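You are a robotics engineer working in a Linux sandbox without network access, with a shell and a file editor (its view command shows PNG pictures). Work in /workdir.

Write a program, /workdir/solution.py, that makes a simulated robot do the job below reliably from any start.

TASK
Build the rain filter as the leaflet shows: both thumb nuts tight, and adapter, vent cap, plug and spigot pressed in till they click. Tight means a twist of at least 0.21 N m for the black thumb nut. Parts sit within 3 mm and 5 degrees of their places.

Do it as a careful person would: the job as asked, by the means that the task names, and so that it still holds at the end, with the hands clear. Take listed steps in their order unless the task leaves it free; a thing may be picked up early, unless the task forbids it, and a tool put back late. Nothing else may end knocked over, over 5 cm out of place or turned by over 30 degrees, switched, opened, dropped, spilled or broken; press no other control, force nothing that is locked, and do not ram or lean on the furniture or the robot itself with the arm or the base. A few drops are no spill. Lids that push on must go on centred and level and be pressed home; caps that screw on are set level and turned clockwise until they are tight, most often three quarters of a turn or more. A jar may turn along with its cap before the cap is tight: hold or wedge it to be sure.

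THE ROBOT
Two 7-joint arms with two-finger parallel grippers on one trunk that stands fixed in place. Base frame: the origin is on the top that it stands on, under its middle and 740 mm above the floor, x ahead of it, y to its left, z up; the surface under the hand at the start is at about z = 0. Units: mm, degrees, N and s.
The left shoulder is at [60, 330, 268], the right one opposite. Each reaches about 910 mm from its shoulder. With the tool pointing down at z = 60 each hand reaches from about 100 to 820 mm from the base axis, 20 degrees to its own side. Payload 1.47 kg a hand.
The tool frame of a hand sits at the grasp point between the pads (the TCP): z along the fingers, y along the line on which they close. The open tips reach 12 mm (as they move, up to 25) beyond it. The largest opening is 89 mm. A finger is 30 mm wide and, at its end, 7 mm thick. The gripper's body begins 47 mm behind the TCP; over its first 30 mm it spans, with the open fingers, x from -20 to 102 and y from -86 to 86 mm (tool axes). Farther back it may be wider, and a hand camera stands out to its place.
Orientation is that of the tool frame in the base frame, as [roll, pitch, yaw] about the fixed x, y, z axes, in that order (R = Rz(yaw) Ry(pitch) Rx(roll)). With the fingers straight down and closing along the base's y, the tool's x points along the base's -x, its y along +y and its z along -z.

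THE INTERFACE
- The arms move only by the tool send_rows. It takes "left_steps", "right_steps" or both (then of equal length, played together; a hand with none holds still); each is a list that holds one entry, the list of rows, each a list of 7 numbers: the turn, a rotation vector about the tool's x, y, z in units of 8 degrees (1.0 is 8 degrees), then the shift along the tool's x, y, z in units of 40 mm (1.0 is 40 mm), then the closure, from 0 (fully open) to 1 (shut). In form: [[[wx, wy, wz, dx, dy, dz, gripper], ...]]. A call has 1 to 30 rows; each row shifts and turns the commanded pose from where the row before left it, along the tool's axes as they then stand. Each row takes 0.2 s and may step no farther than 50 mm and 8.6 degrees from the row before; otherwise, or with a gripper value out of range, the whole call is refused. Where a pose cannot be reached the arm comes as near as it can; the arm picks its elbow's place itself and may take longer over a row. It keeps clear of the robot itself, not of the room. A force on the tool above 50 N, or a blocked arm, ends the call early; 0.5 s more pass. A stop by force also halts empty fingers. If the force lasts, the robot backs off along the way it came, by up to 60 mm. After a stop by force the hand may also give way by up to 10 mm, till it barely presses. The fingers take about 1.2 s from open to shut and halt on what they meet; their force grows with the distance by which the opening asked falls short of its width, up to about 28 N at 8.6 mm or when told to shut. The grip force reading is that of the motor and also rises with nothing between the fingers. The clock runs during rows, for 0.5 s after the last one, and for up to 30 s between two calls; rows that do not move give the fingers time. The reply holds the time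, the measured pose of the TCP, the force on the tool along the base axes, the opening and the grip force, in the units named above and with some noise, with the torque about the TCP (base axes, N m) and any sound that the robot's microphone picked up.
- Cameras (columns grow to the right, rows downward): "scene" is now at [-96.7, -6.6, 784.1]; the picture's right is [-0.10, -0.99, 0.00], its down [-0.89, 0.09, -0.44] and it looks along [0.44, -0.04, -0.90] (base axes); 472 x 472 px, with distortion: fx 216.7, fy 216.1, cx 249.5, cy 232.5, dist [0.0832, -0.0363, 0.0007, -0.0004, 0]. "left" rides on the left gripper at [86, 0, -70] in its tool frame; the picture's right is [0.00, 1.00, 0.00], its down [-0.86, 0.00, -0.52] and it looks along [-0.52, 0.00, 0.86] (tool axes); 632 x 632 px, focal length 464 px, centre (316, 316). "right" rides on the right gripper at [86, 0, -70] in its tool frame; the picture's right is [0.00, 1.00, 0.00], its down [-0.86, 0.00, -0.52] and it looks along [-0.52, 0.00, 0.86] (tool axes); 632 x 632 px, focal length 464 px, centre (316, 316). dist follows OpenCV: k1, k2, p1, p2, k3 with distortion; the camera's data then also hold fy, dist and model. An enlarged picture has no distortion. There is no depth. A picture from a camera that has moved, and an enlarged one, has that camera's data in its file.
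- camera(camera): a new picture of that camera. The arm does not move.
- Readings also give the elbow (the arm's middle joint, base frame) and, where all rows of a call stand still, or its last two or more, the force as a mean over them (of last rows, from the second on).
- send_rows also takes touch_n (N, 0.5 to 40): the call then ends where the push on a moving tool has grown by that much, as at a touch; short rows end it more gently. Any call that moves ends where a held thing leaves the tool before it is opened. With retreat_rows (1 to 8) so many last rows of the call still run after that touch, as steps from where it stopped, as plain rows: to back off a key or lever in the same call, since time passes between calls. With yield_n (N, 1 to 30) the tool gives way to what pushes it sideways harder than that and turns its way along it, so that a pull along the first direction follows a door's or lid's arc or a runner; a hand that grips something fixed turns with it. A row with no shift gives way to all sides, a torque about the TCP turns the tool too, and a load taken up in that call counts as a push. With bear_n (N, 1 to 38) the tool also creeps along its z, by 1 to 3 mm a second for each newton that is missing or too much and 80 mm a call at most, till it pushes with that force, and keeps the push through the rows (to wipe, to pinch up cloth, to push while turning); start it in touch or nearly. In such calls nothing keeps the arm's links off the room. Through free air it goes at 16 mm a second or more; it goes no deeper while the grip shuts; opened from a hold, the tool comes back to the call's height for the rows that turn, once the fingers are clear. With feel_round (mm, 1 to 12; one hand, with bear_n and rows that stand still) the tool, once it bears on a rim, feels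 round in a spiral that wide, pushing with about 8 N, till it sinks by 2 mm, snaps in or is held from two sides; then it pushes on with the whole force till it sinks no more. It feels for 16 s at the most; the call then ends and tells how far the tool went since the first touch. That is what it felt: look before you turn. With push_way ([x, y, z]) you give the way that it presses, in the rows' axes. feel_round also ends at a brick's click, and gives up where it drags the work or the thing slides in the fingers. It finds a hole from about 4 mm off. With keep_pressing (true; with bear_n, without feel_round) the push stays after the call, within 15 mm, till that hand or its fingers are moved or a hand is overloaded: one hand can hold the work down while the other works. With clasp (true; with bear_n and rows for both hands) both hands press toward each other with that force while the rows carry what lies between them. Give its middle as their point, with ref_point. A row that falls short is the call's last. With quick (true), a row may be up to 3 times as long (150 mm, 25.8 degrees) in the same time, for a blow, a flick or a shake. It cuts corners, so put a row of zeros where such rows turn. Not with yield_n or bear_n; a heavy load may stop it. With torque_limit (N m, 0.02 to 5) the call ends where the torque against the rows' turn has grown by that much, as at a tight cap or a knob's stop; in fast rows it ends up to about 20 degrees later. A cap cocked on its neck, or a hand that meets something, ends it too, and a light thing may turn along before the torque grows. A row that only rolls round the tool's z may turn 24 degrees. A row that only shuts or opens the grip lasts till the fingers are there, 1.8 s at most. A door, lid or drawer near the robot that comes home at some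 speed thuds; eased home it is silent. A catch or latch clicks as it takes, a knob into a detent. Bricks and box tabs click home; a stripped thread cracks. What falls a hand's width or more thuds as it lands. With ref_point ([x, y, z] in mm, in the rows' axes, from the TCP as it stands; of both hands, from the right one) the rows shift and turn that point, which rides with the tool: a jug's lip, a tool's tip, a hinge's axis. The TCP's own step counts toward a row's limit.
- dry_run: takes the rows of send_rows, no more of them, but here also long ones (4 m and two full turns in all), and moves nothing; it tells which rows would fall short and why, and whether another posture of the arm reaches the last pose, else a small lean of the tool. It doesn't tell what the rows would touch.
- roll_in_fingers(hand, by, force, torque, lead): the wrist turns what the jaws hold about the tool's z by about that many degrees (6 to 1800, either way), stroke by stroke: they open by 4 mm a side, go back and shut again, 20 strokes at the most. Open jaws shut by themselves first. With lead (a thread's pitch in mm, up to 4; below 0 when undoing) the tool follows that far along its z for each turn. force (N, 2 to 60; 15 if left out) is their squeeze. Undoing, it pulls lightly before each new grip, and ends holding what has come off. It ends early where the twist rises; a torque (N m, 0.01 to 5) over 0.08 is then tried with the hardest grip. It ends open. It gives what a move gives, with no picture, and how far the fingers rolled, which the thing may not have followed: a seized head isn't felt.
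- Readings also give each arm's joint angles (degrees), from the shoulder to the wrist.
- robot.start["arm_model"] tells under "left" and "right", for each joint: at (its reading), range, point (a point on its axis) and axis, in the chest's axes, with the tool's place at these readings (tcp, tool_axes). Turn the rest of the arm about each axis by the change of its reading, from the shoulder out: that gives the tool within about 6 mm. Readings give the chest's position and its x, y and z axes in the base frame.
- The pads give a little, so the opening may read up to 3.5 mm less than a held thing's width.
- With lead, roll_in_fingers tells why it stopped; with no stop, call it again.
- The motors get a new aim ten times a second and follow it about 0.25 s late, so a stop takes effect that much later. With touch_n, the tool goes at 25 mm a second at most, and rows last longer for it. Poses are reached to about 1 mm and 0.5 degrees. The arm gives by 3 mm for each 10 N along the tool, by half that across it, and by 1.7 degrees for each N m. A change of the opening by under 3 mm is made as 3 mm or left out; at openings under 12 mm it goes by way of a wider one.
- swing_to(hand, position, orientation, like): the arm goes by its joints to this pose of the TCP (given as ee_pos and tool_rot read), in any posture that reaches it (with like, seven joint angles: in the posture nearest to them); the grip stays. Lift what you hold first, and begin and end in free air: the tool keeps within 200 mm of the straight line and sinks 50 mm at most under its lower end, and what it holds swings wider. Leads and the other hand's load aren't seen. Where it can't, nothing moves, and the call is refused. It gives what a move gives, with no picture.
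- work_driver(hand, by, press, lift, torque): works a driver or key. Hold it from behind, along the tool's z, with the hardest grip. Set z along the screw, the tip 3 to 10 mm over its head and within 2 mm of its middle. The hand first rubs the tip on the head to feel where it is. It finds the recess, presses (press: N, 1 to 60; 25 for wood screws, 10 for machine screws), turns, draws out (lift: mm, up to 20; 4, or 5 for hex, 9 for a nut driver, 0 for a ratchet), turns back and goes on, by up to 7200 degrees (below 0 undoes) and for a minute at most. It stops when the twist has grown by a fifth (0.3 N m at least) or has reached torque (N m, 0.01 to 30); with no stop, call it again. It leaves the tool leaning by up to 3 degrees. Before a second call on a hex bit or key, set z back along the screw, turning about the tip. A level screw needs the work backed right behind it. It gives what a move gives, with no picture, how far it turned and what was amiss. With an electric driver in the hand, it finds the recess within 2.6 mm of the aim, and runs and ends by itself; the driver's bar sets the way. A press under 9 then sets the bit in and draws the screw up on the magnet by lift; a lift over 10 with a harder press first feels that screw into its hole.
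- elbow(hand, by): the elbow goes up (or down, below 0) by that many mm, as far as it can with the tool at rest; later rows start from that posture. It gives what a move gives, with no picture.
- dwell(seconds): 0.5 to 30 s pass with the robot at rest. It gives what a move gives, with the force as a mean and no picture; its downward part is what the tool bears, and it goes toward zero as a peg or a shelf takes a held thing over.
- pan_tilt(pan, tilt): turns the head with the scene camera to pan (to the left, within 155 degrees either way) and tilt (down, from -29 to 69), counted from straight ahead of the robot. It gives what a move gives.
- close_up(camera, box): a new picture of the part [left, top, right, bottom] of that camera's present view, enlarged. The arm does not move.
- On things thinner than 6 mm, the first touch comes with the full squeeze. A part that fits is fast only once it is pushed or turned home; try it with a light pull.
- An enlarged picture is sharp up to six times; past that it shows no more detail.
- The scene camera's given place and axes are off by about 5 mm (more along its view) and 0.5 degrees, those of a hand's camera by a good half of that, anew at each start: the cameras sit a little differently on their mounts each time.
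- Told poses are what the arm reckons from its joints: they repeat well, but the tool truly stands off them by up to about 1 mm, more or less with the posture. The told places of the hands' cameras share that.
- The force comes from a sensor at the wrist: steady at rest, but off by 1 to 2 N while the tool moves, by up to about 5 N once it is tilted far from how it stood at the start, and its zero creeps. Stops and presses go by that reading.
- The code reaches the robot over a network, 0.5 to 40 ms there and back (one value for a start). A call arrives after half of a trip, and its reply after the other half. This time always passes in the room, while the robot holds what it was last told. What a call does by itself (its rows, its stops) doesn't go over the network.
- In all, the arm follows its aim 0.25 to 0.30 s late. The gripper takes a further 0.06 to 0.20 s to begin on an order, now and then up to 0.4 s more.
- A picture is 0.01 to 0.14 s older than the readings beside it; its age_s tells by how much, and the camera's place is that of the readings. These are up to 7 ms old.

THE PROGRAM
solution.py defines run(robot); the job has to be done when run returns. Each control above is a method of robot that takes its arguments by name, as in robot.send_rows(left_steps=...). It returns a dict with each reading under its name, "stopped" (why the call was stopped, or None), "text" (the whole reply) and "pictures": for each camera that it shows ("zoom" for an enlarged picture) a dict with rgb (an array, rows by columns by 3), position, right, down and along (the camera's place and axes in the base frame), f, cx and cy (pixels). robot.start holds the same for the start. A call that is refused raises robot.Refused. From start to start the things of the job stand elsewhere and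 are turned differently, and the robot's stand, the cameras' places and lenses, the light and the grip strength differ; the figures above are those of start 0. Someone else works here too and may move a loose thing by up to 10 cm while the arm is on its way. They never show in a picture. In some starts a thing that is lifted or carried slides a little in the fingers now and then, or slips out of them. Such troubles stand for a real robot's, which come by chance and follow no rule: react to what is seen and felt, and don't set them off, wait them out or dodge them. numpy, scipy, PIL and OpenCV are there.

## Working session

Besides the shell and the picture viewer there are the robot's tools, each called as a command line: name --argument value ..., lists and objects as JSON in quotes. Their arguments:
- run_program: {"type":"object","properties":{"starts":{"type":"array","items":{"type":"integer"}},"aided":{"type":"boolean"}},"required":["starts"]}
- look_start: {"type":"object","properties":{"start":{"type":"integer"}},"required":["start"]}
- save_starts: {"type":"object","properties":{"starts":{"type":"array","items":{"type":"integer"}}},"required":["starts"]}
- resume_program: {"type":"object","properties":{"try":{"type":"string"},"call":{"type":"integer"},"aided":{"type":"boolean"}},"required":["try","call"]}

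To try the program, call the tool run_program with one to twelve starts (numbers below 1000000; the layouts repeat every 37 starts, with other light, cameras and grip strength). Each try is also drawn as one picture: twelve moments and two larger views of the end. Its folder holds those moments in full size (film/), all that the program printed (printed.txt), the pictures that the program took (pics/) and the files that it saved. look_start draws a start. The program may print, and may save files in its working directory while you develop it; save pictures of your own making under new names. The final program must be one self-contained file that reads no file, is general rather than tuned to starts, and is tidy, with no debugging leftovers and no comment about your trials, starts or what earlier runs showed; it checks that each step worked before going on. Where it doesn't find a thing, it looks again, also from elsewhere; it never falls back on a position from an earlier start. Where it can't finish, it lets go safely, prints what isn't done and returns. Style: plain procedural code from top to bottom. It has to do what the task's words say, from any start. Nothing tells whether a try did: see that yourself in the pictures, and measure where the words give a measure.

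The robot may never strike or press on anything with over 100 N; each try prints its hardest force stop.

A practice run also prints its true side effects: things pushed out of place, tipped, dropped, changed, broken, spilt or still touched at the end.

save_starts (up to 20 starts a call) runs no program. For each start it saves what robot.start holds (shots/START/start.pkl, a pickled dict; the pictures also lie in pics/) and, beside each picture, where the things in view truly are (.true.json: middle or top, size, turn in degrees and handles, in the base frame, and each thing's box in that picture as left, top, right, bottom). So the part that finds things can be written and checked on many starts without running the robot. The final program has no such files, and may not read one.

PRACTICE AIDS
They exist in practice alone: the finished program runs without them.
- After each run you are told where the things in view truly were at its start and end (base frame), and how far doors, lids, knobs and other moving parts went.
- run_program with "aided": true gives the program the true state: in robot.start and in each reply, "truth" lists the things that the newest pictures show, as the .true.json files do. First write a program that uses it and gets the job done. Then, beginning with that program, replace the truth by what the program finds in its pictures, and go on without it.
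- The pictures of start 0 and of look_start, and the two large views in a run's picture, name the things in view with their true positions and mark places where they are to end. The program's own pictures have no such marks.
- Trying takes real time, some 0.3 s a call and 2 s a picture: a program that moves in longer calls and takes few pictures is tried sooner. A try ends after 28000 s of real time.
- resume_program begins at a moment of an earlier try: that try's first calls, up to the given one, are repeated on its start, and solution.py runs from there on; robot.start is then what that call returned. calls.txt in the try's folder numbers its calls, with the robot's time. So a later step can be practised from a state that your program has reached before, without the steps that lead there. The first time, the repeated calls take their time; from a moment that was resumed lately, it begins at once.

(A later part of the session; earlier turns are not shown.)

View /workdir/v/a.png

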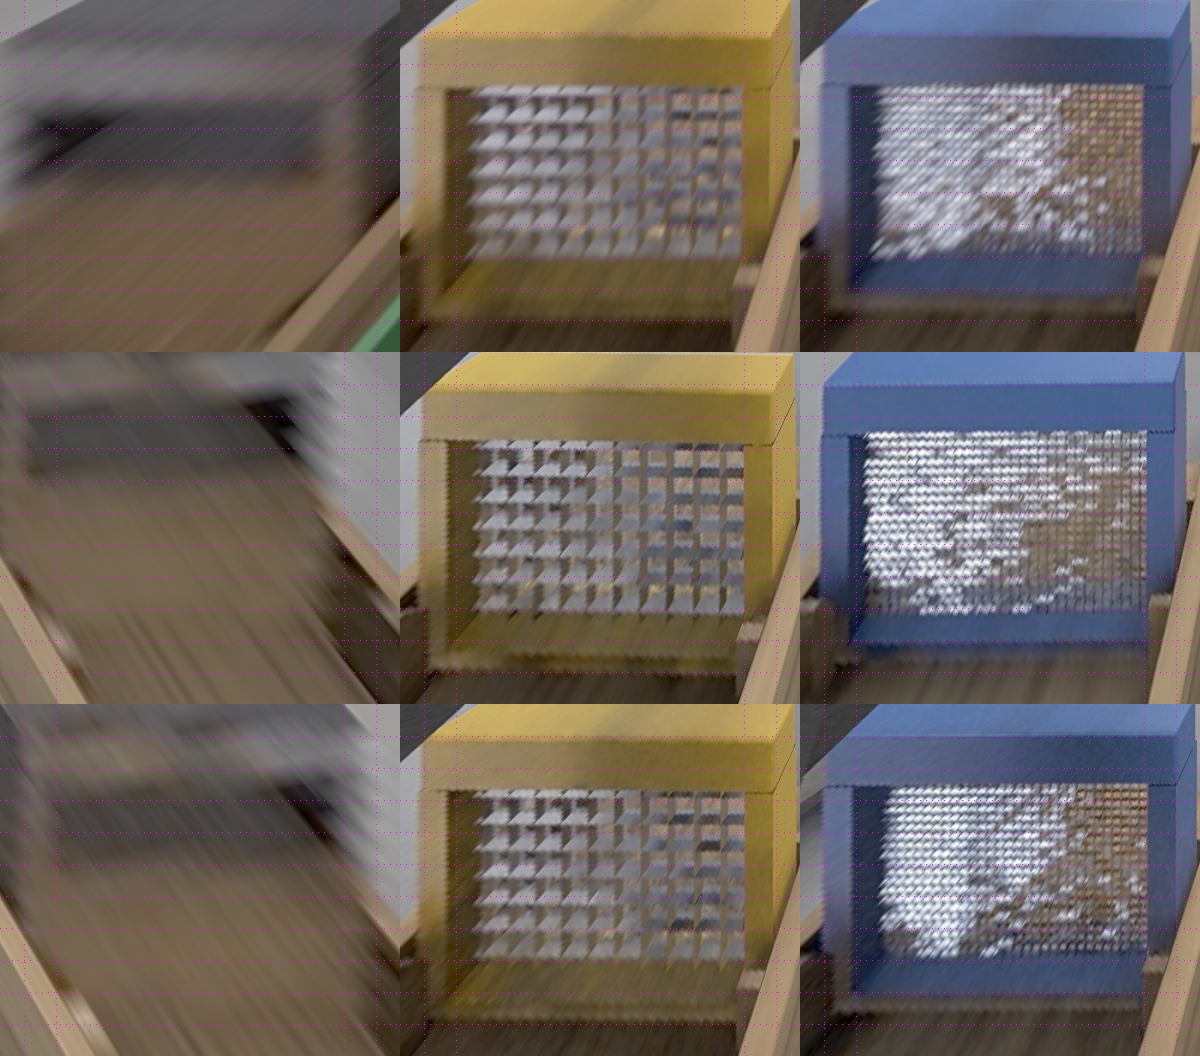

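```bash
cd /workdir && ls && wc -l src/*.py && ls runs | tail -30 && ls dev
```

```text
__pycache__
dev
pics
runs
shots
solution.py
src
start0
v
  198 src/a_geometry.py
  122 src/b_shapes.py
  104 src/c_arm.py
  264 src/d_moves.py
  158 src/e_grips.py
  130 src/f_fitting.py
  264 src/g_finding.py
  101 src/h_looking.py
  464 src/i_steps.py
 1805 total
025_start41
025_start43
025_start46
025_start48
026_start50
026_start51
026_start52
026_start54
026_start55
026_start57
026_start59
026_start60
026_start61
026_start63
026_start65
026_start66
027_start57
027_start63
028_start50
028_start51
028_start52
028_start54
028_start55
028_start59
028_start60
028_start61
028_start65
028_start66
028_start67
028_start68
_resume.py
ba.py
ba1.py
ba1_ctool.pkl
ba1_tool.pkl
ba2.pkl
ba2.py
base0.py
both.sh
build.sh
cal0.pkl
cal0l.pkl
calib0.py
calls.py
data.py
dbg.sh
debug.py
drops.py
exp1.py
exp2.py
exp3.py
exp_drop.py
geo.py
lib.py
logger.py
mkresume.py
mont.py
mounts.pkl
old10.py
old_finding.py
plan_all.py
probe.py
probe_b.pkl
probe_rows.pkl
scores.py
slips.py
states.py
sub.py
surv.py
t1.py
t10.py
t11.py
t12.py
t13.py
t2.py
t20.py
t21.py
t22.py
t23.py
t24.py
t25.py
t26.py
t27.py
t28.py
t29.py
t3.py
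t30.py
t31.py
t32.py
t33.py
t34.py
t35.py
t36.py
t37.py
t38.py
t39.py
t4.py
t40.py
t41.py
t42.py
t43.py
t44.py
t45.py
t46.py
t47.py
t48.py
t48b.py
t49.py
t5.py
t50.py
t51.py
t52.py
t53.py
t54.py
t55.py
t56.py
t57.py
t58.py
t6.py
t7.py
t8.py
t9.py
truth.py
why.py
x1.py
x2.py
```

```bash
cd /workdir && cat src/a_geometry.py src/b_shapes.py
```

```text
from types import SimpleNamespace

import cv2
import numpy as np
from numpy.linalg import inv as inverse
from scipy import ndimage
from scipy.sparse.csgraph import dijkstra
from scipy.spatial.transform import Rotation

UP = np.array([0.0, 0.0, 1.0])


# ---------------------------------------------------------------- poses (4 x 4, mm and degrees)

def frame(place=(0, 0, 0), axes=None):
    pose = np.eye(4)
    pose[:3, 3] = place
    if axes is not None:
        pose[:3, :3] = axes
    return pose


def shift(x=0.0, y=0.0, z=0.0):
    return frame((x, y, z))


def turn(x=0.0, y=0.0, z=0.0):
    """The pose that turns by this rotation vector."""
    return frame(axes=cv2.Rodrigues(np.radians([float(x), float(y), float(z)]))[0])


def carry(pose, points):
    return np.asarray(points, float) @ pose[:3, :3].T + pose[:3, 3]


def carry_each(poses, points):
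    return points @ poses[:, :3, :3].transpose(0, 2, 1) + poses[:, None, :3, 3]


def turn_of(pose):
    return np.degrees(Rotation.from_matrix(pose[:3, :3]).as_rotvec())


def nudged(pose, by):
    """The pose shifted by by[:3] and turned by by[3:], both in its own axes."""
    return pose @ shift(*by[:3]) @ turn(*by[3:])


def unit(v):
    return v / np.maximum(np.linalg.norm(v, axis=-1, keepdims=True), 1e-9)


def heading(v):
    return np.degrees(np.arctan2(v[1], v[0]))


# ---------------------------------------------------------------- shapes: lists of prisms

def prism(half_x, half_y, low, high, corner=0.0, wall=0.0, at=None, edges=True):
    """An upright prism on a rounded rectangle; hollow if it has a wall."""
    at = np.eye(4) if at is None else at
    return dict(half=np.array([half_x, half_y, (high - low) / 2]), corner=corner, wall=wall,
                at=at @ shift(z=(low + high) / 2), edges=edges)


def block(xs, ys, zs, **more):
    middle = shift(np.mean(xs), np.mean(ys))
    return prism(np.ptp(xs) / 2, np.ptp(ys) / 2, min(zs), max(zs), at=middle, **more)


def rod(radius, low, high, bore=0.0, **more):
    return prism(radius, radius, low, high, radius, radius - bore if bore else 0.0, **more)


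def ball(radius, at=None):
    return rod(radius, -radius, radius, at=at, edges="ball")


def placed(shape, pose):
    return [dict(solid, at=pose @ solid["at"]) for solid in shape]


def distance(shape, points):
    """Signed distance of each point from the shape."""
    points = np.asarray(points, np.float32)
    nearest = np.full(points.shape[:-1], 1e3, np.float32)
    for solid in shape:
        at = solid["at"].astype(np.float32)
        local = np.abs((points - at[:3, 3]) @ at[:3, :3]) - solid["half"].astype(np.float32)
        x, y, z = local[..., 0] + solid["corner"], local[..., 1] + solid["corner"], local[..., 2]
        if solid["edges"] == "ball":
            nearest = np.minimum(nearest, np.sqrt(x * x + y * y + (z + solid["corner"]) ** 2) - solid["corner"])
            continue
        side = np.hypot(np.maximum(x, 0), np.maximum(y, 0)) + np.minimum(np.maximum(x, y), 0) - solid["corner"]
        if solid["wall"]:
            side = np.abs(side + solid["wall"] / 2) - solid["wall"] / 2
        away = np.hypot(np.maximum(side, 0), np.maximum(z, 0)) + np.minimum(np.maximum(side, z), 0)
        nearest = np.minimum(nearest, away)
    return nearest


def clearance(shape, points, radii=0.0, enough=30.0):
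    """For each set of points (or balls), its least distance from the shape, up to enough."""
    flat = np.asarray(points, np.float32).reshape(-1, 3)
    gaps = np.full(len(flat), 1e3, np.float32)
    low, high, beyond = flat.min(0), flat.max(0), enough + np.max(radii)
    x, y, z = flat.T.copy()
    for solid in shape:
        middle, reach = solid["at"][:3, 3], np.abs(solid["at"][:3, :3]) @ solid["half"] + beyond
        if (middle + reach > low).all() and (middle - reach < high).all():
            near = np.flatnonzero((np.abs(x - float(middle[0])) < reach[0]) & (np.abs(y - float(middle[1])) < reach[1])
                                  & (np.abs(z - float(middle[2])) < reach[2]))
            gaps[near] = np.minimum(gaps[near], distance([solid], flat[near]))
    return np.minimum((gaps.reshape(np.shape(points)[:-1]) - radii).min(-1), enough)


def loop(half_x, half_y, corner, step):
    """Points and tangents round a rounded rectangle."""
    points, tangents = [], []
    for k in range(4):
        out = np.array([np.cos(k * np.pi / 2), np.sin(k * np.pi / 2)])
        along = np.array([-out[1], out[0]])
        reach, span = ((half_x, half_y - corner), (half_y, half_x - corner))[k % 2]
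        count = int(round(2 * span / step))
        for s in (np.arange(count) + 0.5) / max(count, 1) * 2 - 1:
            points.append(out * reach + along * span * s)
            tangents.append(along)
        count = int(np.ceil(corner * np.pi / 2 / step))
        for a in (np.arange(count) + 0.5) / max(count, 1) * np.pi / 2:
            points.append(out * (reach - corner + corner * np.cos(a)) + along * (span + corner * np.sin(a)))
            tangents.append(along * np.cos(a) - out * np.sin(a))
    return np.reshape(points, (-1, 2)), np.reshape(tangents, (-1, 2))


def outline(shape, eye, step):
    """Points and tangents on the edges of a shape, and on its contours as seen from eye."""
    points, tangents = [], []
    for solid in shape:
        if not solid["edges"]:
            continue
        (half_x, half_y, half_z), corner, wall = solid["half"], solid["corner"], solid["wall"]
        seen_from = carry(inverse(solid["at"]), eye)
        own, ways = [], []
        if solid["edges"] == "ball":
            far = np.linalg.norm(seen_from)
            ring, way = loop(*[half_x * np.sqrt(1 - (half_x / far) ** 2)] * 3, step)
            across = unit(np.cross(seen_from, [0.6, 0.8, 0.0]))
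            plane = np.array([across, np.cross(seen_from / far, across)])
            own, ways = [ring @ plane + seen_from * (half_x / far) ** 2], [way @ plane]
        elif solid["edges"] == "dome":
            ring, way = loop(half_x, half_y, corner, step / 2)
            above = seen_from[2] - half_z
            skyline = (((seen_from[:2] - ring) * ring).sum(1) * 0.8 / corner + above) * above < 0
            own, ways = [np.c_[ring, np.full(len(ring), half_z)][skyline]], [np.c_[way, np.zeros(len(ring))][skyline]]
        else:
            for inset in (0.0, wall) if wall else (0.0,):
                ring, way = loop(half_x - inset, half_y - inset, max(corner - inset, 0), step)
                for z in {"top": [half_z], "bottom": [-half_z], "sides": []}.get(solid["edges"], [-half_z, half_z]):
                    own.append(np.c_[ring, np.full(len(ring), z)])
                    ways.append(np.c_[way, np.zeros(len(ring))])
            posts = []
            if corner == 0:
                posts = [(half_x * a, half_y * b) for a in (-1, 1) for b in (-1, 1)]
            elif corner == half_x == half_y and np.hypot(*seen_from[:2]) > corner:
                graze = np.arccos(corner / np.hypot(*seen_from[:2]))
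                bearing = np.arctan2(seen_from[1], seen_from[0])
                posts = [(corner * np.cos(a), corner * np.sin(a)) for a in (bearing - graze, bearing + graze)]
            count = int(round(2 * half_z / step)) if solid["edges"] in (True, "sides") else 0
            for post in posts if count else []:
                own.append(np.c_[np.tile(post, (count, 1)), ((np.arange(count) + 0.5) / count * 2 - 1) * half_z])
                ways.append(np.tile(UP, (count, 1)))
        if own:
            points.append(carry(solid["at"], np.vstack(own)))
            tangents.append(np.vstack(ways) @ solid["at"][:3, :3].T)
    return np.vstack(points), np.vstack(tangents)


def in_sight(points, eye, shape):
    """Which points the shape does not hide from eye."""
    if not len(points):
        return np.zeros(0, bool)
    middle = points.mean(0)
    line = np.linspace(middle, eye, 12)
    beam = np.linspace(np.linalg.norm(points - middle, axis=1).max(), 0, 12) + np.linalg.norm(eye - middle) / 20
    apart = np.linalg.norm(np.array([solid["at"][:3, 3] for solid in shape])[:, None] - line, axis=2) - beam
    shape = [solid for solid, gap in zip(shape, apart.min(1)) if gap < np.linalg.norm(solid["half"])]
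    way = unit(eye - points)
    whole = np.linalg.norm(eye - points, axis=1)
    gone = np.full(len(points), 0.6)
    free = np.ones(len(points), bool)
    for k in range(20):
        active = np.flatnonzero(free & (gone < whole - 5))
        if not len(active):
            break
        gap = distance(shape, points[active] + way[active] * gone[active, None])
        free[active] = gap > -0.08
        gone[active] += np.maximum(gap, 0.6 + 0.25 * k)
    return free


# ---------------------------------------------------------------- what the things look like

RIM = 95.0                     # top of the housing's walls
FLOOR = 20.0                   # its inner floor
STAND_TOP = 50.0               # where the lid lies at first
BASKET_Y, BALL_Y, STUD_Y = 72.0, -82.0, 138.0
PORTS = {"plug": shift(-61, BASKET_Y, 42) @ turn(y=-90), "spigot": shift(-61, BALL_Y, 60) @ turn(y=-90)}
NUTS = ("first nut", "second nut")
SLOTS = {"weir plate": 20.0, "coarse screen": -10.0, "fine screen": -40.0}
NUT_PITCH, NUT_TRAVEL = 1.25, 7.5
# In the leaflet's order: what takes the part, its pose there at the first touch, how deep it goes in, from how far it comes.
SEATS = {
    "basket": ("housing", shift(0, BASKET_Y, FLOOR), 14, 85),
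    "ball": ("housing", shift(0, BALL_Y, FLOOR + 18), 8, 70),
    **{name: ("housing", shift(0, y, FLOOR), RIM - FLOOR, 100) for name, y in SLOTS.items()},
    "lid": ("housing", shift(z=RIM), 20, 45),
    **{name: ("housing", shift(0, side * STUD_Y, RIM + 5 + NUT_TRAVEL), 7, 35) for name, side in zip(NUTS, (1, -1))},
    "adapter": ("lid", shift(0, BASKET_Y, 8.3), 14, 35),
    "vent cap": ("lid", shift(0, BALL_Y, 7.3), 10, 35),
    **{name: ("housing", port @ shift(z=1.8), 10, 17) for name, port in PORTS.items()},
}

HOUSING = [prism(49, 114, 0, RIM, wall=4.1, edges="top"), prism(45, 110, 0, FLOOR, edges=False),
           rod(30, 0, 30, 27.7, at=shift(y=BASKET_Y), edges="top"), rod(23.55, 0, 46, 21.2, at=shift(y=BALL_Y), edges="top"),
           *[rod(13, -13, 0, 9.6, at=port, edges="top") for port in PORTS.values()],
           *[block((-11.7, 11.7), (side * 114, side * 149.8), (0, 94.2), edges="top") for side in (-1, 1)],
           *[block((-11.6, 11.6), (side * 150, side * 171.8), (-20, 4.4), edges="top") for side in (-1, 1)],
           *[rod(3.8, RIM, 114.5, at=shift(y=side * STUD_Y), edges="sides") for side in (-1, 1)],
           *[block((side * 39.5, side * 46), (-46.5, 26.5), (0, RIM), edges=False) for side in (-1, 1)]]
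LID = [prism(49.2, 114, 0, 5, edges="top"), prism(5.2, 31.6, 5, 26.1, edges="top"), prism(6, 32, 5, 25, edges=False),
       rod(28, 5, 22.2, 25.5, at=shift(y=BASKET_Y), edges="top"), rod(6.4, 5, 17, at=shift(y=BALL_Y), edges="top"),
       *[block((-13.9, 13.9), (side * 114, side * 151.8), (0, 5), edges="top") for side in (-1, 1)],
       *[rod(4.75, 0, 5, at=shift(y=side * STUD_Y), edges="top") for side in (-1, 1)]]
PLATE = [prism(44, 3, 0, 72)]
NUT = [rod(14.65, 4, 16), rod(8, 0, 4), rod(4.3, 0, 16, edges="ends")]
STOPPER = [rod(13, 0, 22), rod(8, -10, 0, edges="sides"), rod(6.7, -13, -10, edges="bottom")]
SHAPES = {
    "housing": HOUSING, "lid": LID, "weir plate": PLATE, "coarse screen": PLATE, "fine screen": PLATE,
    "basket": [rod(28, 58, 72, 25.7), rod(24.3, 0, 8), rod(26, 8, 58, 24, edges=False)],
    "ball": [ball(18)],
    "first nut": NUT, "second nut": NUT,
    "adapter": [prism(40.3, 28.9, 20, 43, 11, 2.6), rod(24.5, 0, 21.5, 20.5), rod(28.5, 20, 23, 22, edges=False),
                prism(40, 28.6, 20, 23, 11, 6, edges=False), *[block((side * 22, side * 36), (-24, 24), (20, 23), edges=False) for side in (-1, 1)]],
    "vent cap": [rod(12, 0, 16), rod(9.6, 0, 10, edges="bottom"), rod(8.3, 16, 19, edges="dome")],
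    "plug": STOPPER, "spigot": STOPPER + [rod(6.5, 22, 41), rod(3.9, -13, 41, edges="ends")],
    "stand": [prism(47, 100, 0, STAND_TOP)],
    "rack": [prism(52, 65, -20, 8, edges="top"), *[block((side * 45, side * 52), (-60, 60), (8, 30), edges="top") for side in (-1, 1)],
             *[rod(3.5, 8, 9, at=shift(y=y), edges="top") for y in (-20, 20)]],
    "board": [prism(104.8, 69.8, -20, 8, edges="top"), rod(12.5, 8, 11, 10, at=shift(67.5, 36), edges="top"),
              *[rod(3.5, 8, 16.5, at=shift(5, y), edges="top") for y in (-36, 36)],
              *[block((-85, -52), (y - 2, y + 2), (8, 12.5), edges="top") for y in (-44, -28, 28, 44)]],
    "leaflet": [prism(148, 210, -40, 0, at=turn(y=-63) @ shift(148), edges="top"),
                block((20, 193), (-210, 210), (0, 30), edges=False)],
}
# Spaces that the arms keep out of: the work places next door, the verge before them (into which only the fingers
# dip, after a part that lies there), and the whole bench as long as it is not known.
ZONES = {"neighbours": [block((-150, 600), (-1400, -560), (0, 120)), block((220, 600), (-1400, -470), (0, 270)),
                        block((-300, 600), (400, 1400), (0, 60))],
         "verge": [block((-150, 600), (-560, -455), (0, 45))],
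         "anything": [block((130, 740), (-1400, 1400), (0, 130)), block((220, 740), (-1400, 1400), (0, 275))]}
SHAPES.update(ZONES)
BENCH = [block((-500, 1500), (-2000, 2000), (-100, 0)), block((735, 900), (-2000, 2000), (0, 1500))]
STAND = [rod(50, 0, 50), rod(36, 50, 85), block((-80, 67), (-32, 32), (80, 103)),
         rod(16, 0, 720, at=shift(-12, 0, 100) @ turn(y=-9)), block((-160, -70), (-45, 45), (740, 830)),
         *[rod(radius, 0, top, at=shift(60, y)) for y in (-330, 330) for radius, top in ((64, 22), (50, 160))],
         *[block((-38, 20), (y - 24, y + 24), (0, 62)) for y in (-330, 330)]]
# The robot keeps its hands, taken as a few balls, out of these columns round its arms' feet.
ARM_BASES = [rod(radius, low, high, at=shift(60, y))
             for y in (-330, 330) for radius, low, high in ((70, 0, 200), (78, 200, 330))]
HULL_PLACES = np.array([(0, 0, 18), (0, 0, -100), (0, 0, -150), (0, -75, -45), (0, 75, -45), (108, 0, -75)])
HULL_RADII = np.array([23.6, 54, 54, 2, 2, 4])


def tip_reach(opening):
    """How far the finger tips reach beyond the TCP."""
    return np.sqrt(53 ** 2 - (opening / 2 - 9.6) ** 2) - 28.1


def pad_shape(opening):
    """The finger tips as the hand's camera sees them."""
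    solids = []
    for side in (-1, 1):
        at = shift(0, side * opening / 2, tip_reach(opening) - 19.9) @ turn(x=-90 * side)
        solids += [prism(14.65, 18.63, 0, 2, 3, at=at), prism(15.65, 18.3, 2, 7, 1.2, at=at, edges="top")]
    return solids


def finger_shape(opening):
    tip, inner = tip_reach(opening), opening / 2
    knuckle = np.array([np.interp(opening, (0, 45, 89), (51, 70, 86)), np.interp(opening, (0, 45, 89), (-37, -49, -66))])
    solids = []
    for side in (-1, 1):
        link = (knuckle - (inner + 13, tip - 43)) * (side, 1)
        at = shift(0, side * (inner + 13), tip - 43) @ turn(x=-np.degrees(np.arctan2(link[0], link[1])))
        solids += [block((-15.3, 15.3), (side * inner, side * (inner + 7)), (tip - 41, tip)),
                   block((-9, 9), (side * (inner + 7), side * (inner + 13)), (tip - 41, tip - 10), edges=False),
                   block((-15, 15), (side * (inner + 3), side * (inner + 15)), (-50, tip - 41), edges=False),
                   block((-8, 8), (0, side * 12), (0, np.hypot(*link)), edges=False) | dict(at=at @ shift(0, side * 6, np.hypot(*link) / 2))]
    return solids


def hand_shape(opening):
    return finger_shape(opening) + [prism(26, 52, -85, -47, 10), prism(36, 52, -150, -85, 25), rod(40, -200, -150),
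                                    block((-57, -28), (-17, 17), (-119, -79)),
                                    prism(14, 14, -13, 13, at=shift(91, 0, -80) @ turn(y=-31)),
                                    prism(30, 6, -6, 6, at=shift(58, 0, -104) @ turn(y=-31))]


def skin(shape, step):
    """Points spread over the surface of a shape."""
    points = []
    for solid in shape:
        half_x, half_y, half_z = solid["half"]
        ring = np.vstack([loop(half_x, half_y, solid["corner"], step)[0],
                          [(a * half_x, b * half_y) for a in (-1, 1) for b in (-1, 1)] if not solid["corner"] else np.zeros((0, 2))])
        layers = [np.c_[ring, np.full(len(ring), z)] for z in np.linspace(-half_z, half_z, int(half_z / step) + 2)]
        if solid["edges"] == "ball":
            layers = [np.c_[ring * np.cos(a), np.full(len(ring), half_z * np.sin(a))] for a in np.linspace(-1.5, 1.5, 9)]
        points.append(carry(solid["at"], np.vstack(layers)))
    return np.vstack(points)
```

```bash
cd /workdir && cat src/c_arm.py src/d_moves.py
```

```text
# ---------------------------------------------------------------- the arms' geometry

JOINT_MARGIN = np.array([8, 6, 8, 4, 8, 6, 18])
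JOINT_WEIGHT = np.array([1, 1.2, 0.8, 0.8, 0.5, 0.5, 0.25])
PARKED = np.array([-150.0, -20, 0, 110, 0, 90, 0])


def chain(arm, angles):
    """For each row of joint angles, how each of the seven links stands against the start."""
    change = np.radians(np.atleast_2d(angles) - arm["at"])
    links, total = [], np.eye(4)
    for k in range(7):
        cross = np.cross(np.eye(3), arm["axis"][k])
        step = np.tile(np.eye(4), (len(change), 1, 1))
        step[:, :3, :3] += np.sin(change[:, k, None, None]) * cross + (1 - np.cos(change[:, k, None, None])) * (cross @ cross)
        step[:, :3, 3] = arm["point"][k] - step[:, :3, :3] @ arm["point"][k]
        total = total @ step
        links.append(total)
    return np.stack(links, 1)


def tool_poses(arm, angles):
    return chain(arm, angles)[:, 6] @ arm["tool"]


def describe_arm(start, hand):
    """Joint axes and a string of balls that wraps the links, as they stand at the start."""
    model = start["arm_model"][hand]
    chest = frame(start["chest position"], np.transpose(start["chest axes"]))
    point, axis = carry(chest, model["point"]), unit(np.array(model["axis"]) @ chest[:3, :3].T)
    arm = dict(at=np.array(model["at"]), range=np.array(model["range"]), point=point, axis=axis,
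               tool=frame(start[hand + "_ee_pos"], Rotation.from_euler("xyz", start[hand + "_tool_rot"], degrees=True).as_matrix()))
    arm["range"][5, 0] = 0  # the wrist shakes where it passes through straight
    arm["clockwise"] = np.sign(axis[6] @ arm["tool"][:3, 2])
    shoulder, top, elbow, wrist, knuckle = point[1], point[2], point[3], point[4], point[6]
    upper, fore = unit(top - shoulder), axis[4] * np.sign(axis[4] @ (wrist - elbow))
    bend = wrist - fore * (fore @ (wrist - elbow))
    side = 1 if hand == "right" else -1
    shoulder_side, elbow_side, wrist_side = side * axis[1], -side * axis[3], side * axis[5]
    spans = [(0, shoulder - 120 * UP, shoulder, 47),
             (1, shoulder + 80 * shoulder_side, shoulder + 75 * shoulder_side + 70 * upper, 48),
             (1, shoulder + 55 * shoulder_side + 100 * upper, shoulder + 150 * upper, 47),
             (2, shoulder + 190 * upper, elbow, 46),
             (3, elbow + 70 * elbow_side, bend + 60 * elbow_side + 60 * fore, 44),
             (3, bend + 40 * elbow_side + 90 * fore, bend + 140 * fore, 44),
             (4, bend + 180 * fore, wrist - 100 * fore, 42),
             (4, wrist - 70 * fore + 30 * wrist_side, wrist + 45 * wrist_side, 36),
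             (5, wrist, knuckle, 42), (5, knuckle, knuckle - 105 * arm["tool"][:3, 2], 42)]
    balls = []
    for link, begin, end, radius in spans:
        for part in np.linspace(0, 1, int(np.linalg.norm(end - begin) / 45) + 2):
            balls.append([link, radius, *(begin + part * (end - begin))])
    balls = np.array(balls)
    arm.update(ball_link=balls[:, 0].astype(int), ball_radius=balls[:, 1], ball_place=balls[:, 2:])
    return arm


def link_balls(arm, angles):
    links = chain(arm, angles)[:, arm["ball_link"]]
    return np.einsum("nbij,bj->nbi", links[..., :3, :3], arm["ball_place"]) + links[..., :3, 3]


def solve_angles(arm, poses, angles, pull=0.1, rounds=45):
    """From these angles, joint angles that give each pose, and whether they do. A pull keeps the elbow up."""
    angles = np.array(angles, float)
    low, high = arm["range"][:, 0] + JOINT_MARGIN, arm["range"][:, 1] - JOINT_MARGIN
    for k in range(rounds):
        links = chain(arm, angles)
        tools = links[:, 6] @ arm["tool"]
        axes = np.einsum("njab,jb->nja", links[..., :3, :3], arm["axis"])
        points = np.einsum("njab,jb->nja", links[..., :3, :3], arm["point"]) + links[..., :3, 3]
        slopes = np.concatenate([np.cross(axes, tools[:, None, :3, 3] - points) / 250, axes], 2).transpose(0, 2, 1)
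        twist = Rotation.from_matrix(poses[:, :3, :3] @ tools[:, :3, :3].transpose(0, 2, 1)).as_rotvec()
        miss = np.c_[(poses[:, :3, 3] - tools[:, :3, 3]) / 250, twist]
        size = np.linalg.norm(miss, axis=1)
        if not np.any(pull) and size.max() < 2e-4:
            break
        drift = -np.radians(angles) * (0, 0, 1, 0, 0.15, 0, 0) * pull * (k < rounds - 10)
        wanted = miss * np.minimum(1, 0.5 / np.maximum(size, 1e-9))[:, None] - np.einsum("nij,nj->ni", slopes, drift)
        stiffness = slopes @ slopes.transpose(0, 2, 1) + np.eye(6) * (1e-4 + 0.02 * np.minimum(size, 1))[:, None, None]
        step = np.einsum("nij,ni->nj", slopes, np.linalg.solve(stiffness, wanted[..., None])[..., 0]) + drift
        angles = np.clip(angles + np.degrees(step), low, high)
    return angles, size < 1e-3


def first_angles(arm, poses):
    """A rough posture for each pose: facing it, elbow up, the wrist rolled about right."""
    wrists = poses[:, :3, 3] - 250 * poses[:, :3, 2] - arm["point"][1]
    angles = np.tile([0.0, 0, 0, 100, 0, 80, 0], (len(poses), 1))
    angles[:, 0] = np.degrees(np.arctan2(wrists[:, 1], wrists[:, 0])) * np.sign(arm["axis"][0, 2])
    links = chain(arm, angles)[:, 6]
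    twist = Rotation.from_matrix(poses[:, :3, :3] @ (links @ arm["tool"])[:, :3, :3].transpose(0, 2, 1)).as_quat(canonical=True)
    along = np.einsum("ni,ni->n", twist[:, :3], links[:, :3, :3] @ arm["axis"][6])
    angles[:, 6] = np.degrees(2 * np.arctan2(along, twist[:, 3]))
    return angles


def awkwardness(arm, angles):
    """A cost for postures near the joints' ends, with the elbow swung out or with the arm stretched."""
    room = np.minimum(angles - arm["range"][:, 0], arm["range"][:, 1] - angles)
    return ((np.maximum(1 - room / (30, 25, 30, 22, 30, 25, 45), 0) ** 2).sum(-1) * 4
            + (angles[..., 2] / 60) ** 2 + np.maximum(1 - angles[..., 3] / 60, 0) * 4)


# ---------------------------------------------------------------- moving an arm

HANDS = ("left", "right")
OPEN = 88.8
STILL = [0.0] * 6
HARDEST_PUSH = 47.0


class Trouble(Exception):
    """A step did not work."""


def call(job, control, **arguments):
    """Call the robot, and note its readings and whether something clicked."""
    try:
        reply = getattr(job.robot, control)(**arguments)
    except job.robot.Refused as refusal:
        raise Trouble(f"{control} was refused: {refusal}")
    job.now = job.now if control == "camera" else reply
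    job.clicked |= "snap" in str(reply.get("heard"))
    return reply


def tool(job, hand):
    return frame(job.now[hand + "_ee_pos"], Rotation.from_euler("xyz", job.now[hand + "_tool_rot"], degrees=True).as_matrix())


def posture(job, hand):
    return np.array(job.now[hand + "_joint angles"], float)


def width(job, hand):
    return job.now[hand + "_grip_width"]


def force(job, hand):
    return np.array(job.now.get(hand + "_mean force", job.now[hand + "_force"]), float)


def other(hand):
    return HANDS[hand == "left"]


def room(job, without=()):
    """The shape of everything that stands about."""
    return BENCH + STAND + [solid for name, pose in job.places.items() if name not in without
                            for solid in placed(SHAPES[name], pose)]


def arm_shape(job, hand, angles):
    arm = job.arms[hand]
    balls = [ball(radius + 22, frame(place)) for radius, place in zip(arm["ball_radius"], link_balls(arm, angles)[0])]
    return balls + placed(hand_shape(OPEN), tool_poses(arm, angles)[0])


def hand_points(opening, step):
    solids = hand_shape(opening)
    return np.vstack([skin(solids[:8], step), skin(solids[8:], 14)])


def link_room(arm, angles, obstacles):
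    """How far the links stay from the obstacles, and the hand from the robot itself, in each posture."""
    balls, moving = link_balls(arm, angles), arm["ball_link"] > 0
    inner = arm["ball_link"] < 3
    hull = carry_each(tool_poses(arm, angles), HULL_PLACES)
    own = np.linalg.norm(hull[:, :, None] - balls[:, None, inner], axis=-1) - arm["ball_radius"][inner]
    return np.min([clearance(obstacles, balls[:, moving], arm["ball_radius"][moving]),
                   (own.min(2) - HULL_RADII).min(1) - 10, clearance(ARM_BASES, hull, HULL_RADII)], 0)


def least_room(job):
    """The room that the arm needs. Plans for a part that is not yet held leave more, as it may come to sit a little off."""
    return 4.0 if job.held else 6.0


def reach(job, hand, poses, obstacles):
    """For each tool pose, the posture and its cost (infinite where there is none)."""
    arm = job.arms[hand]
    seeds = first_angles(arm, poses)
    seeds = np.vstack([seeds, seeds + (-45, -30, 45, 30, 0, 0, 0), seeds + (45, -30, -45, 30, 0, 0, 0)])
    angles, arrived = solve_angles(arm, np.tile(poses, (3, 1, 1)), seeds, pull=np.repeat([[0.15], [0.0], [0.0]], len(poses), 0))
    cost = np.full(len(angles), np.inf)
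    if arrived.any():
        free = link_room(arm, angles[arrived], obstacles)
        cost[arrived] = np.where(free > least_room(job), awkwardness(arm, angles[arrived]) + (30 - free) / 10, np.inf)
    best = cost.reshape(3, -1).argmin(0) * len(poses) + np.arange(len(poses))
    return angles[best], cost[best]


def follow(job, hand, angles, poses):
    """The postures in which the arm passes through these poses from these angles on, or None."""
    postures = []
    for pose in poses:
        angles, arrived = solve_angles(job.arms[hand], pose[None], np.atleast_2d(angles), pull=0, rounds=25)
        if not arrived[0]:
            return None
        postures.append(angles[0])
    return np.array(postures)


def shortest_way(stops, open_way, blocked):
    """The shortest chain of stops from the first to the second whose legs are all open; or None."""
    lengths, tested = np.linalg.norm((stops[:, None] - stops) * JOINT_WEIGHT, axis=2) + 12, set()
    for a, b in blocked:
        lengths[a, b] = lengths[b, a] = 0
    for attempt in range(1500):
        before, order = dijkstra(lengths, indices=1, return_predecessors=True)[1], [0]
        while before[order[-1]] >= 0:
            order.append(before[order[-1]])
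        if len(order) == 1:
            return None
        for a, b in set(zip(order, order[1:])) - tested:
            if not open_way(stops[a], stops[b]):
                lengths[a, b] = lengths[b, a] = 0
                blocked.append((a, b))
                break
            tested.add((a, b))
        else:
            return stops[order]


def route(job, goal):
    """Postures that lead the working arm clear of everything to the goal posture, if need be the way it came."""
    hand = job.working
    arm, ends = job.arms[hand], np.array([posture(job, hand), goal])
    obstacles = room(job) + arm_shape(job, other(hand), posture(job, other(hand)))
    points = hand_points(width(job, hand), 10)
    if job.held:
        points = np.vstack([points, carry(job.held.pose, skin(SHAPES[job.held.name], 10))])

    def room_at(angles):
        return np.minimum(link_room(arm, angles, obstacles), clearance(obstacles, carry_each(tool_poses(arm, angles), points)))

    at_ends, end_poses = room_at(ends), tool_poses(arm, ends)

    def free(angles):
        return room_at(angles) >= np.minimum(18, (at_ends - 1.5 + 0.4 * np.abs(angles[:, None] - ends).max(2)).min(1))

    def open_way(a, b):
        path = np.linspace(a, b, int(np.abs((b - a) * JOINT_WEIGHT).max() / 1.5) + 2)
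        return free(path[::5]).all() and free(path).all()

    if open_way(*ends):
        return ends
    near = [shift(z=height) @ end_poses for height in (35, 70, 130, 220)] + [end_poses @ shift(z=-back) for back in (40, 90)]
    pairs = [solve_angles(arm, poses, ends, pull=0.05)[0] for poses in near]
    pairs += [ends * (1, 0, 0, 0, 0, 0, 1) + PARKED * (0, 1, 1, 1, 1, 1, 0)]
    plain, stops, blocked = np.vstack(pairs + [pair.mean(0) for pair in pairs] + job.trails[hand][-8:]), ends, []
    for scatter in (0, 4, 7, 10, 14):
        more = np.clip(plain + job.chance.normal(0, scatter, plain.shape) / JOINT_WEIGHT, *(arm["range"].T * 0.97))
        stops = np.vstack([stops, more[free(more)]])
        if (way := shortest_way(stops, open_way, blocked)) is not None:
            return way
    raise Trouble(f"no free way for the {hand} arm")


def swing(job, angles):
    """Swing the working arm straight to a posture; where the robot declines, lead the tool along the same way."""
    hand = job.working
    *between, pose = tool_poses(job.arms[hand], np.linspace(posture(job, hand), angles, 5)[1:])
    try:
        reply = call(job, "swing_to", hand=hand, position=pose[:3, 3].tolist(), like=angles.tolist(),
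                     orientation=Rotation.from_matrix(pose[:3, :3]).as_euler("xyz", degrees=True).tolist())
    except Trouble:
        for stop in [*between, pose]:
            glide(job, stop)
    else:
        if reply["stopped"]:
            raise Trouble(f"the {hand} arm was stopped: {reply['stopped']}")


def travel(job, goal):
    """Bring the working arm through free air to a posture."""
    stops, job.way_back = route(job, goal), None
    job.trails[job.working] += list(stops[:-1])
    for begin, end in zip(stops, stops[1:]):
        legs = np.abs((end - begin) / (55, 45, 55, 55, 90, 70, 150)).max()
        for angles in np.linspace(begin, end, int(np.ceil(legs)) + 1)[1:] if legs > 0.005 else []:
            swing(job, angles)


def park(job, hand):
    job.working = hand
    if np.abs(posture(job, hand) - PARKED).max() > 8:
        travel(job, PARKED)


def work_with(job, hand):
    park(job, other(hand))
    job.working = hand


def send(job, rows, **options):
    """Send the working hand rows of a turn (degrees) and a shift (mm), which may end with a new opening (mm);
    tell whether something stopped them."""
    hand, steps = job.working, []
    for row in rows:
        job.openings[hand] = float(np.clip(row[6], 0, OPEN)) if len(row) > 6 else job.openings[hand]
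        steps.append([*(np.array(row[:6], float) / (8, 8, 8, 40, 40, 40)).tolist(), 1 - job.openings[hand] / OPEN])
    return bool(call(job, "send_rows", **{hand + "_steps": [steps]}, **options)["stopped"])


def rows_to(begin, end, step):
    """Rows that take the tool along a straight line."""
    twist, way = turn_of(inverse(begin) @ end), end[:3, 3] - begin[:3, 3]
    count = int(min(28, max(np.linalg.norm(way) / step, np.linalg.norm(twist) / 6) + 1))
    return [[*twist / count, *(begin @ turn(*twist * k / count))[:3, :3].T @ way / count] for k in range(count)]


def nudge(job, way):
    """Shift the tool a little along the base's axes, and let it come to rest."""
    return send(job, [[0, 0, 0, *tool(job, job.working)[:3, :3].T @ way], STILL, STILL])


def glide(job, pose, within=2.0):
    """Move the tool straight through free air to a pose, and correct until it is there."""
    for attempt in range(5):
        left_over = inverse(tool(job, job.working)) @ pose
        off = max(np.linalg.norm(left_over[:3, 3]), np.linalg.norm(turn_of(left_over)))
        if off < (within if attempt < 4 else 2.0):
            return
        rows = np.array(rows_to(tool(job, job.working), pose, 20.0)) * (1.0 if off > 1.5 else 0.6)
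        if attempt < 4 and send(job, [*rows, STILL]) and (job.held or "left the tool" not in job.now["stopped"]):
            raise Trouble("the hand was stopped: " + job.now["stopped"])
    raise Trouble("the hand fell short")


def feel_toward(job, pose, touch=5.0, step=3.0):
    """Move the tool slowly toward a pose till it touches something; give how far it stays short."""
    begin = tool(job, job.working)
    send(job, rows_to(begin, pose, step), touch_n=touch)
    return (pose[:3, 3] - tool(job, job.working)[:3, 3]) @ unit(pose[:3, 3] - begin[:3, 3])


def force_at_rest(job):
    send(job, [STILL] * 3)
    return force(job, job.working)


def ease(job, wanted):
    """Give way till the force on the tool is about as wanted."""
    for attempt in range(8):
        load = force(job, job.working) - wanted
        if np.linalg.norm(load) < 3.5:
            break
        nudge(job, load * 0.3)


def push_home(job, way, unloaded, furthest):
    """Push harder and harder, giving way to the sides, till something clicks or the tool has gone too far."""
    begin = tool(job, job.working)
    for stroke in range(30):
        load = force(job, job.working) - unloaded
        push = -load @ way
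        if job.clicked or push > HARDEST_PUSH or (tool(job, job.working) - begin)[:3, 3] @ way > furthest:
            break
        if nudge(job, way * np.clip((HARDEST_PUSH + 1 - push) / 4, 0.8, 3.0) + (load + push * way) * 0.2):
            break


def set_grip(job, opening):
    send(job, [[*STILL, opening]])
```

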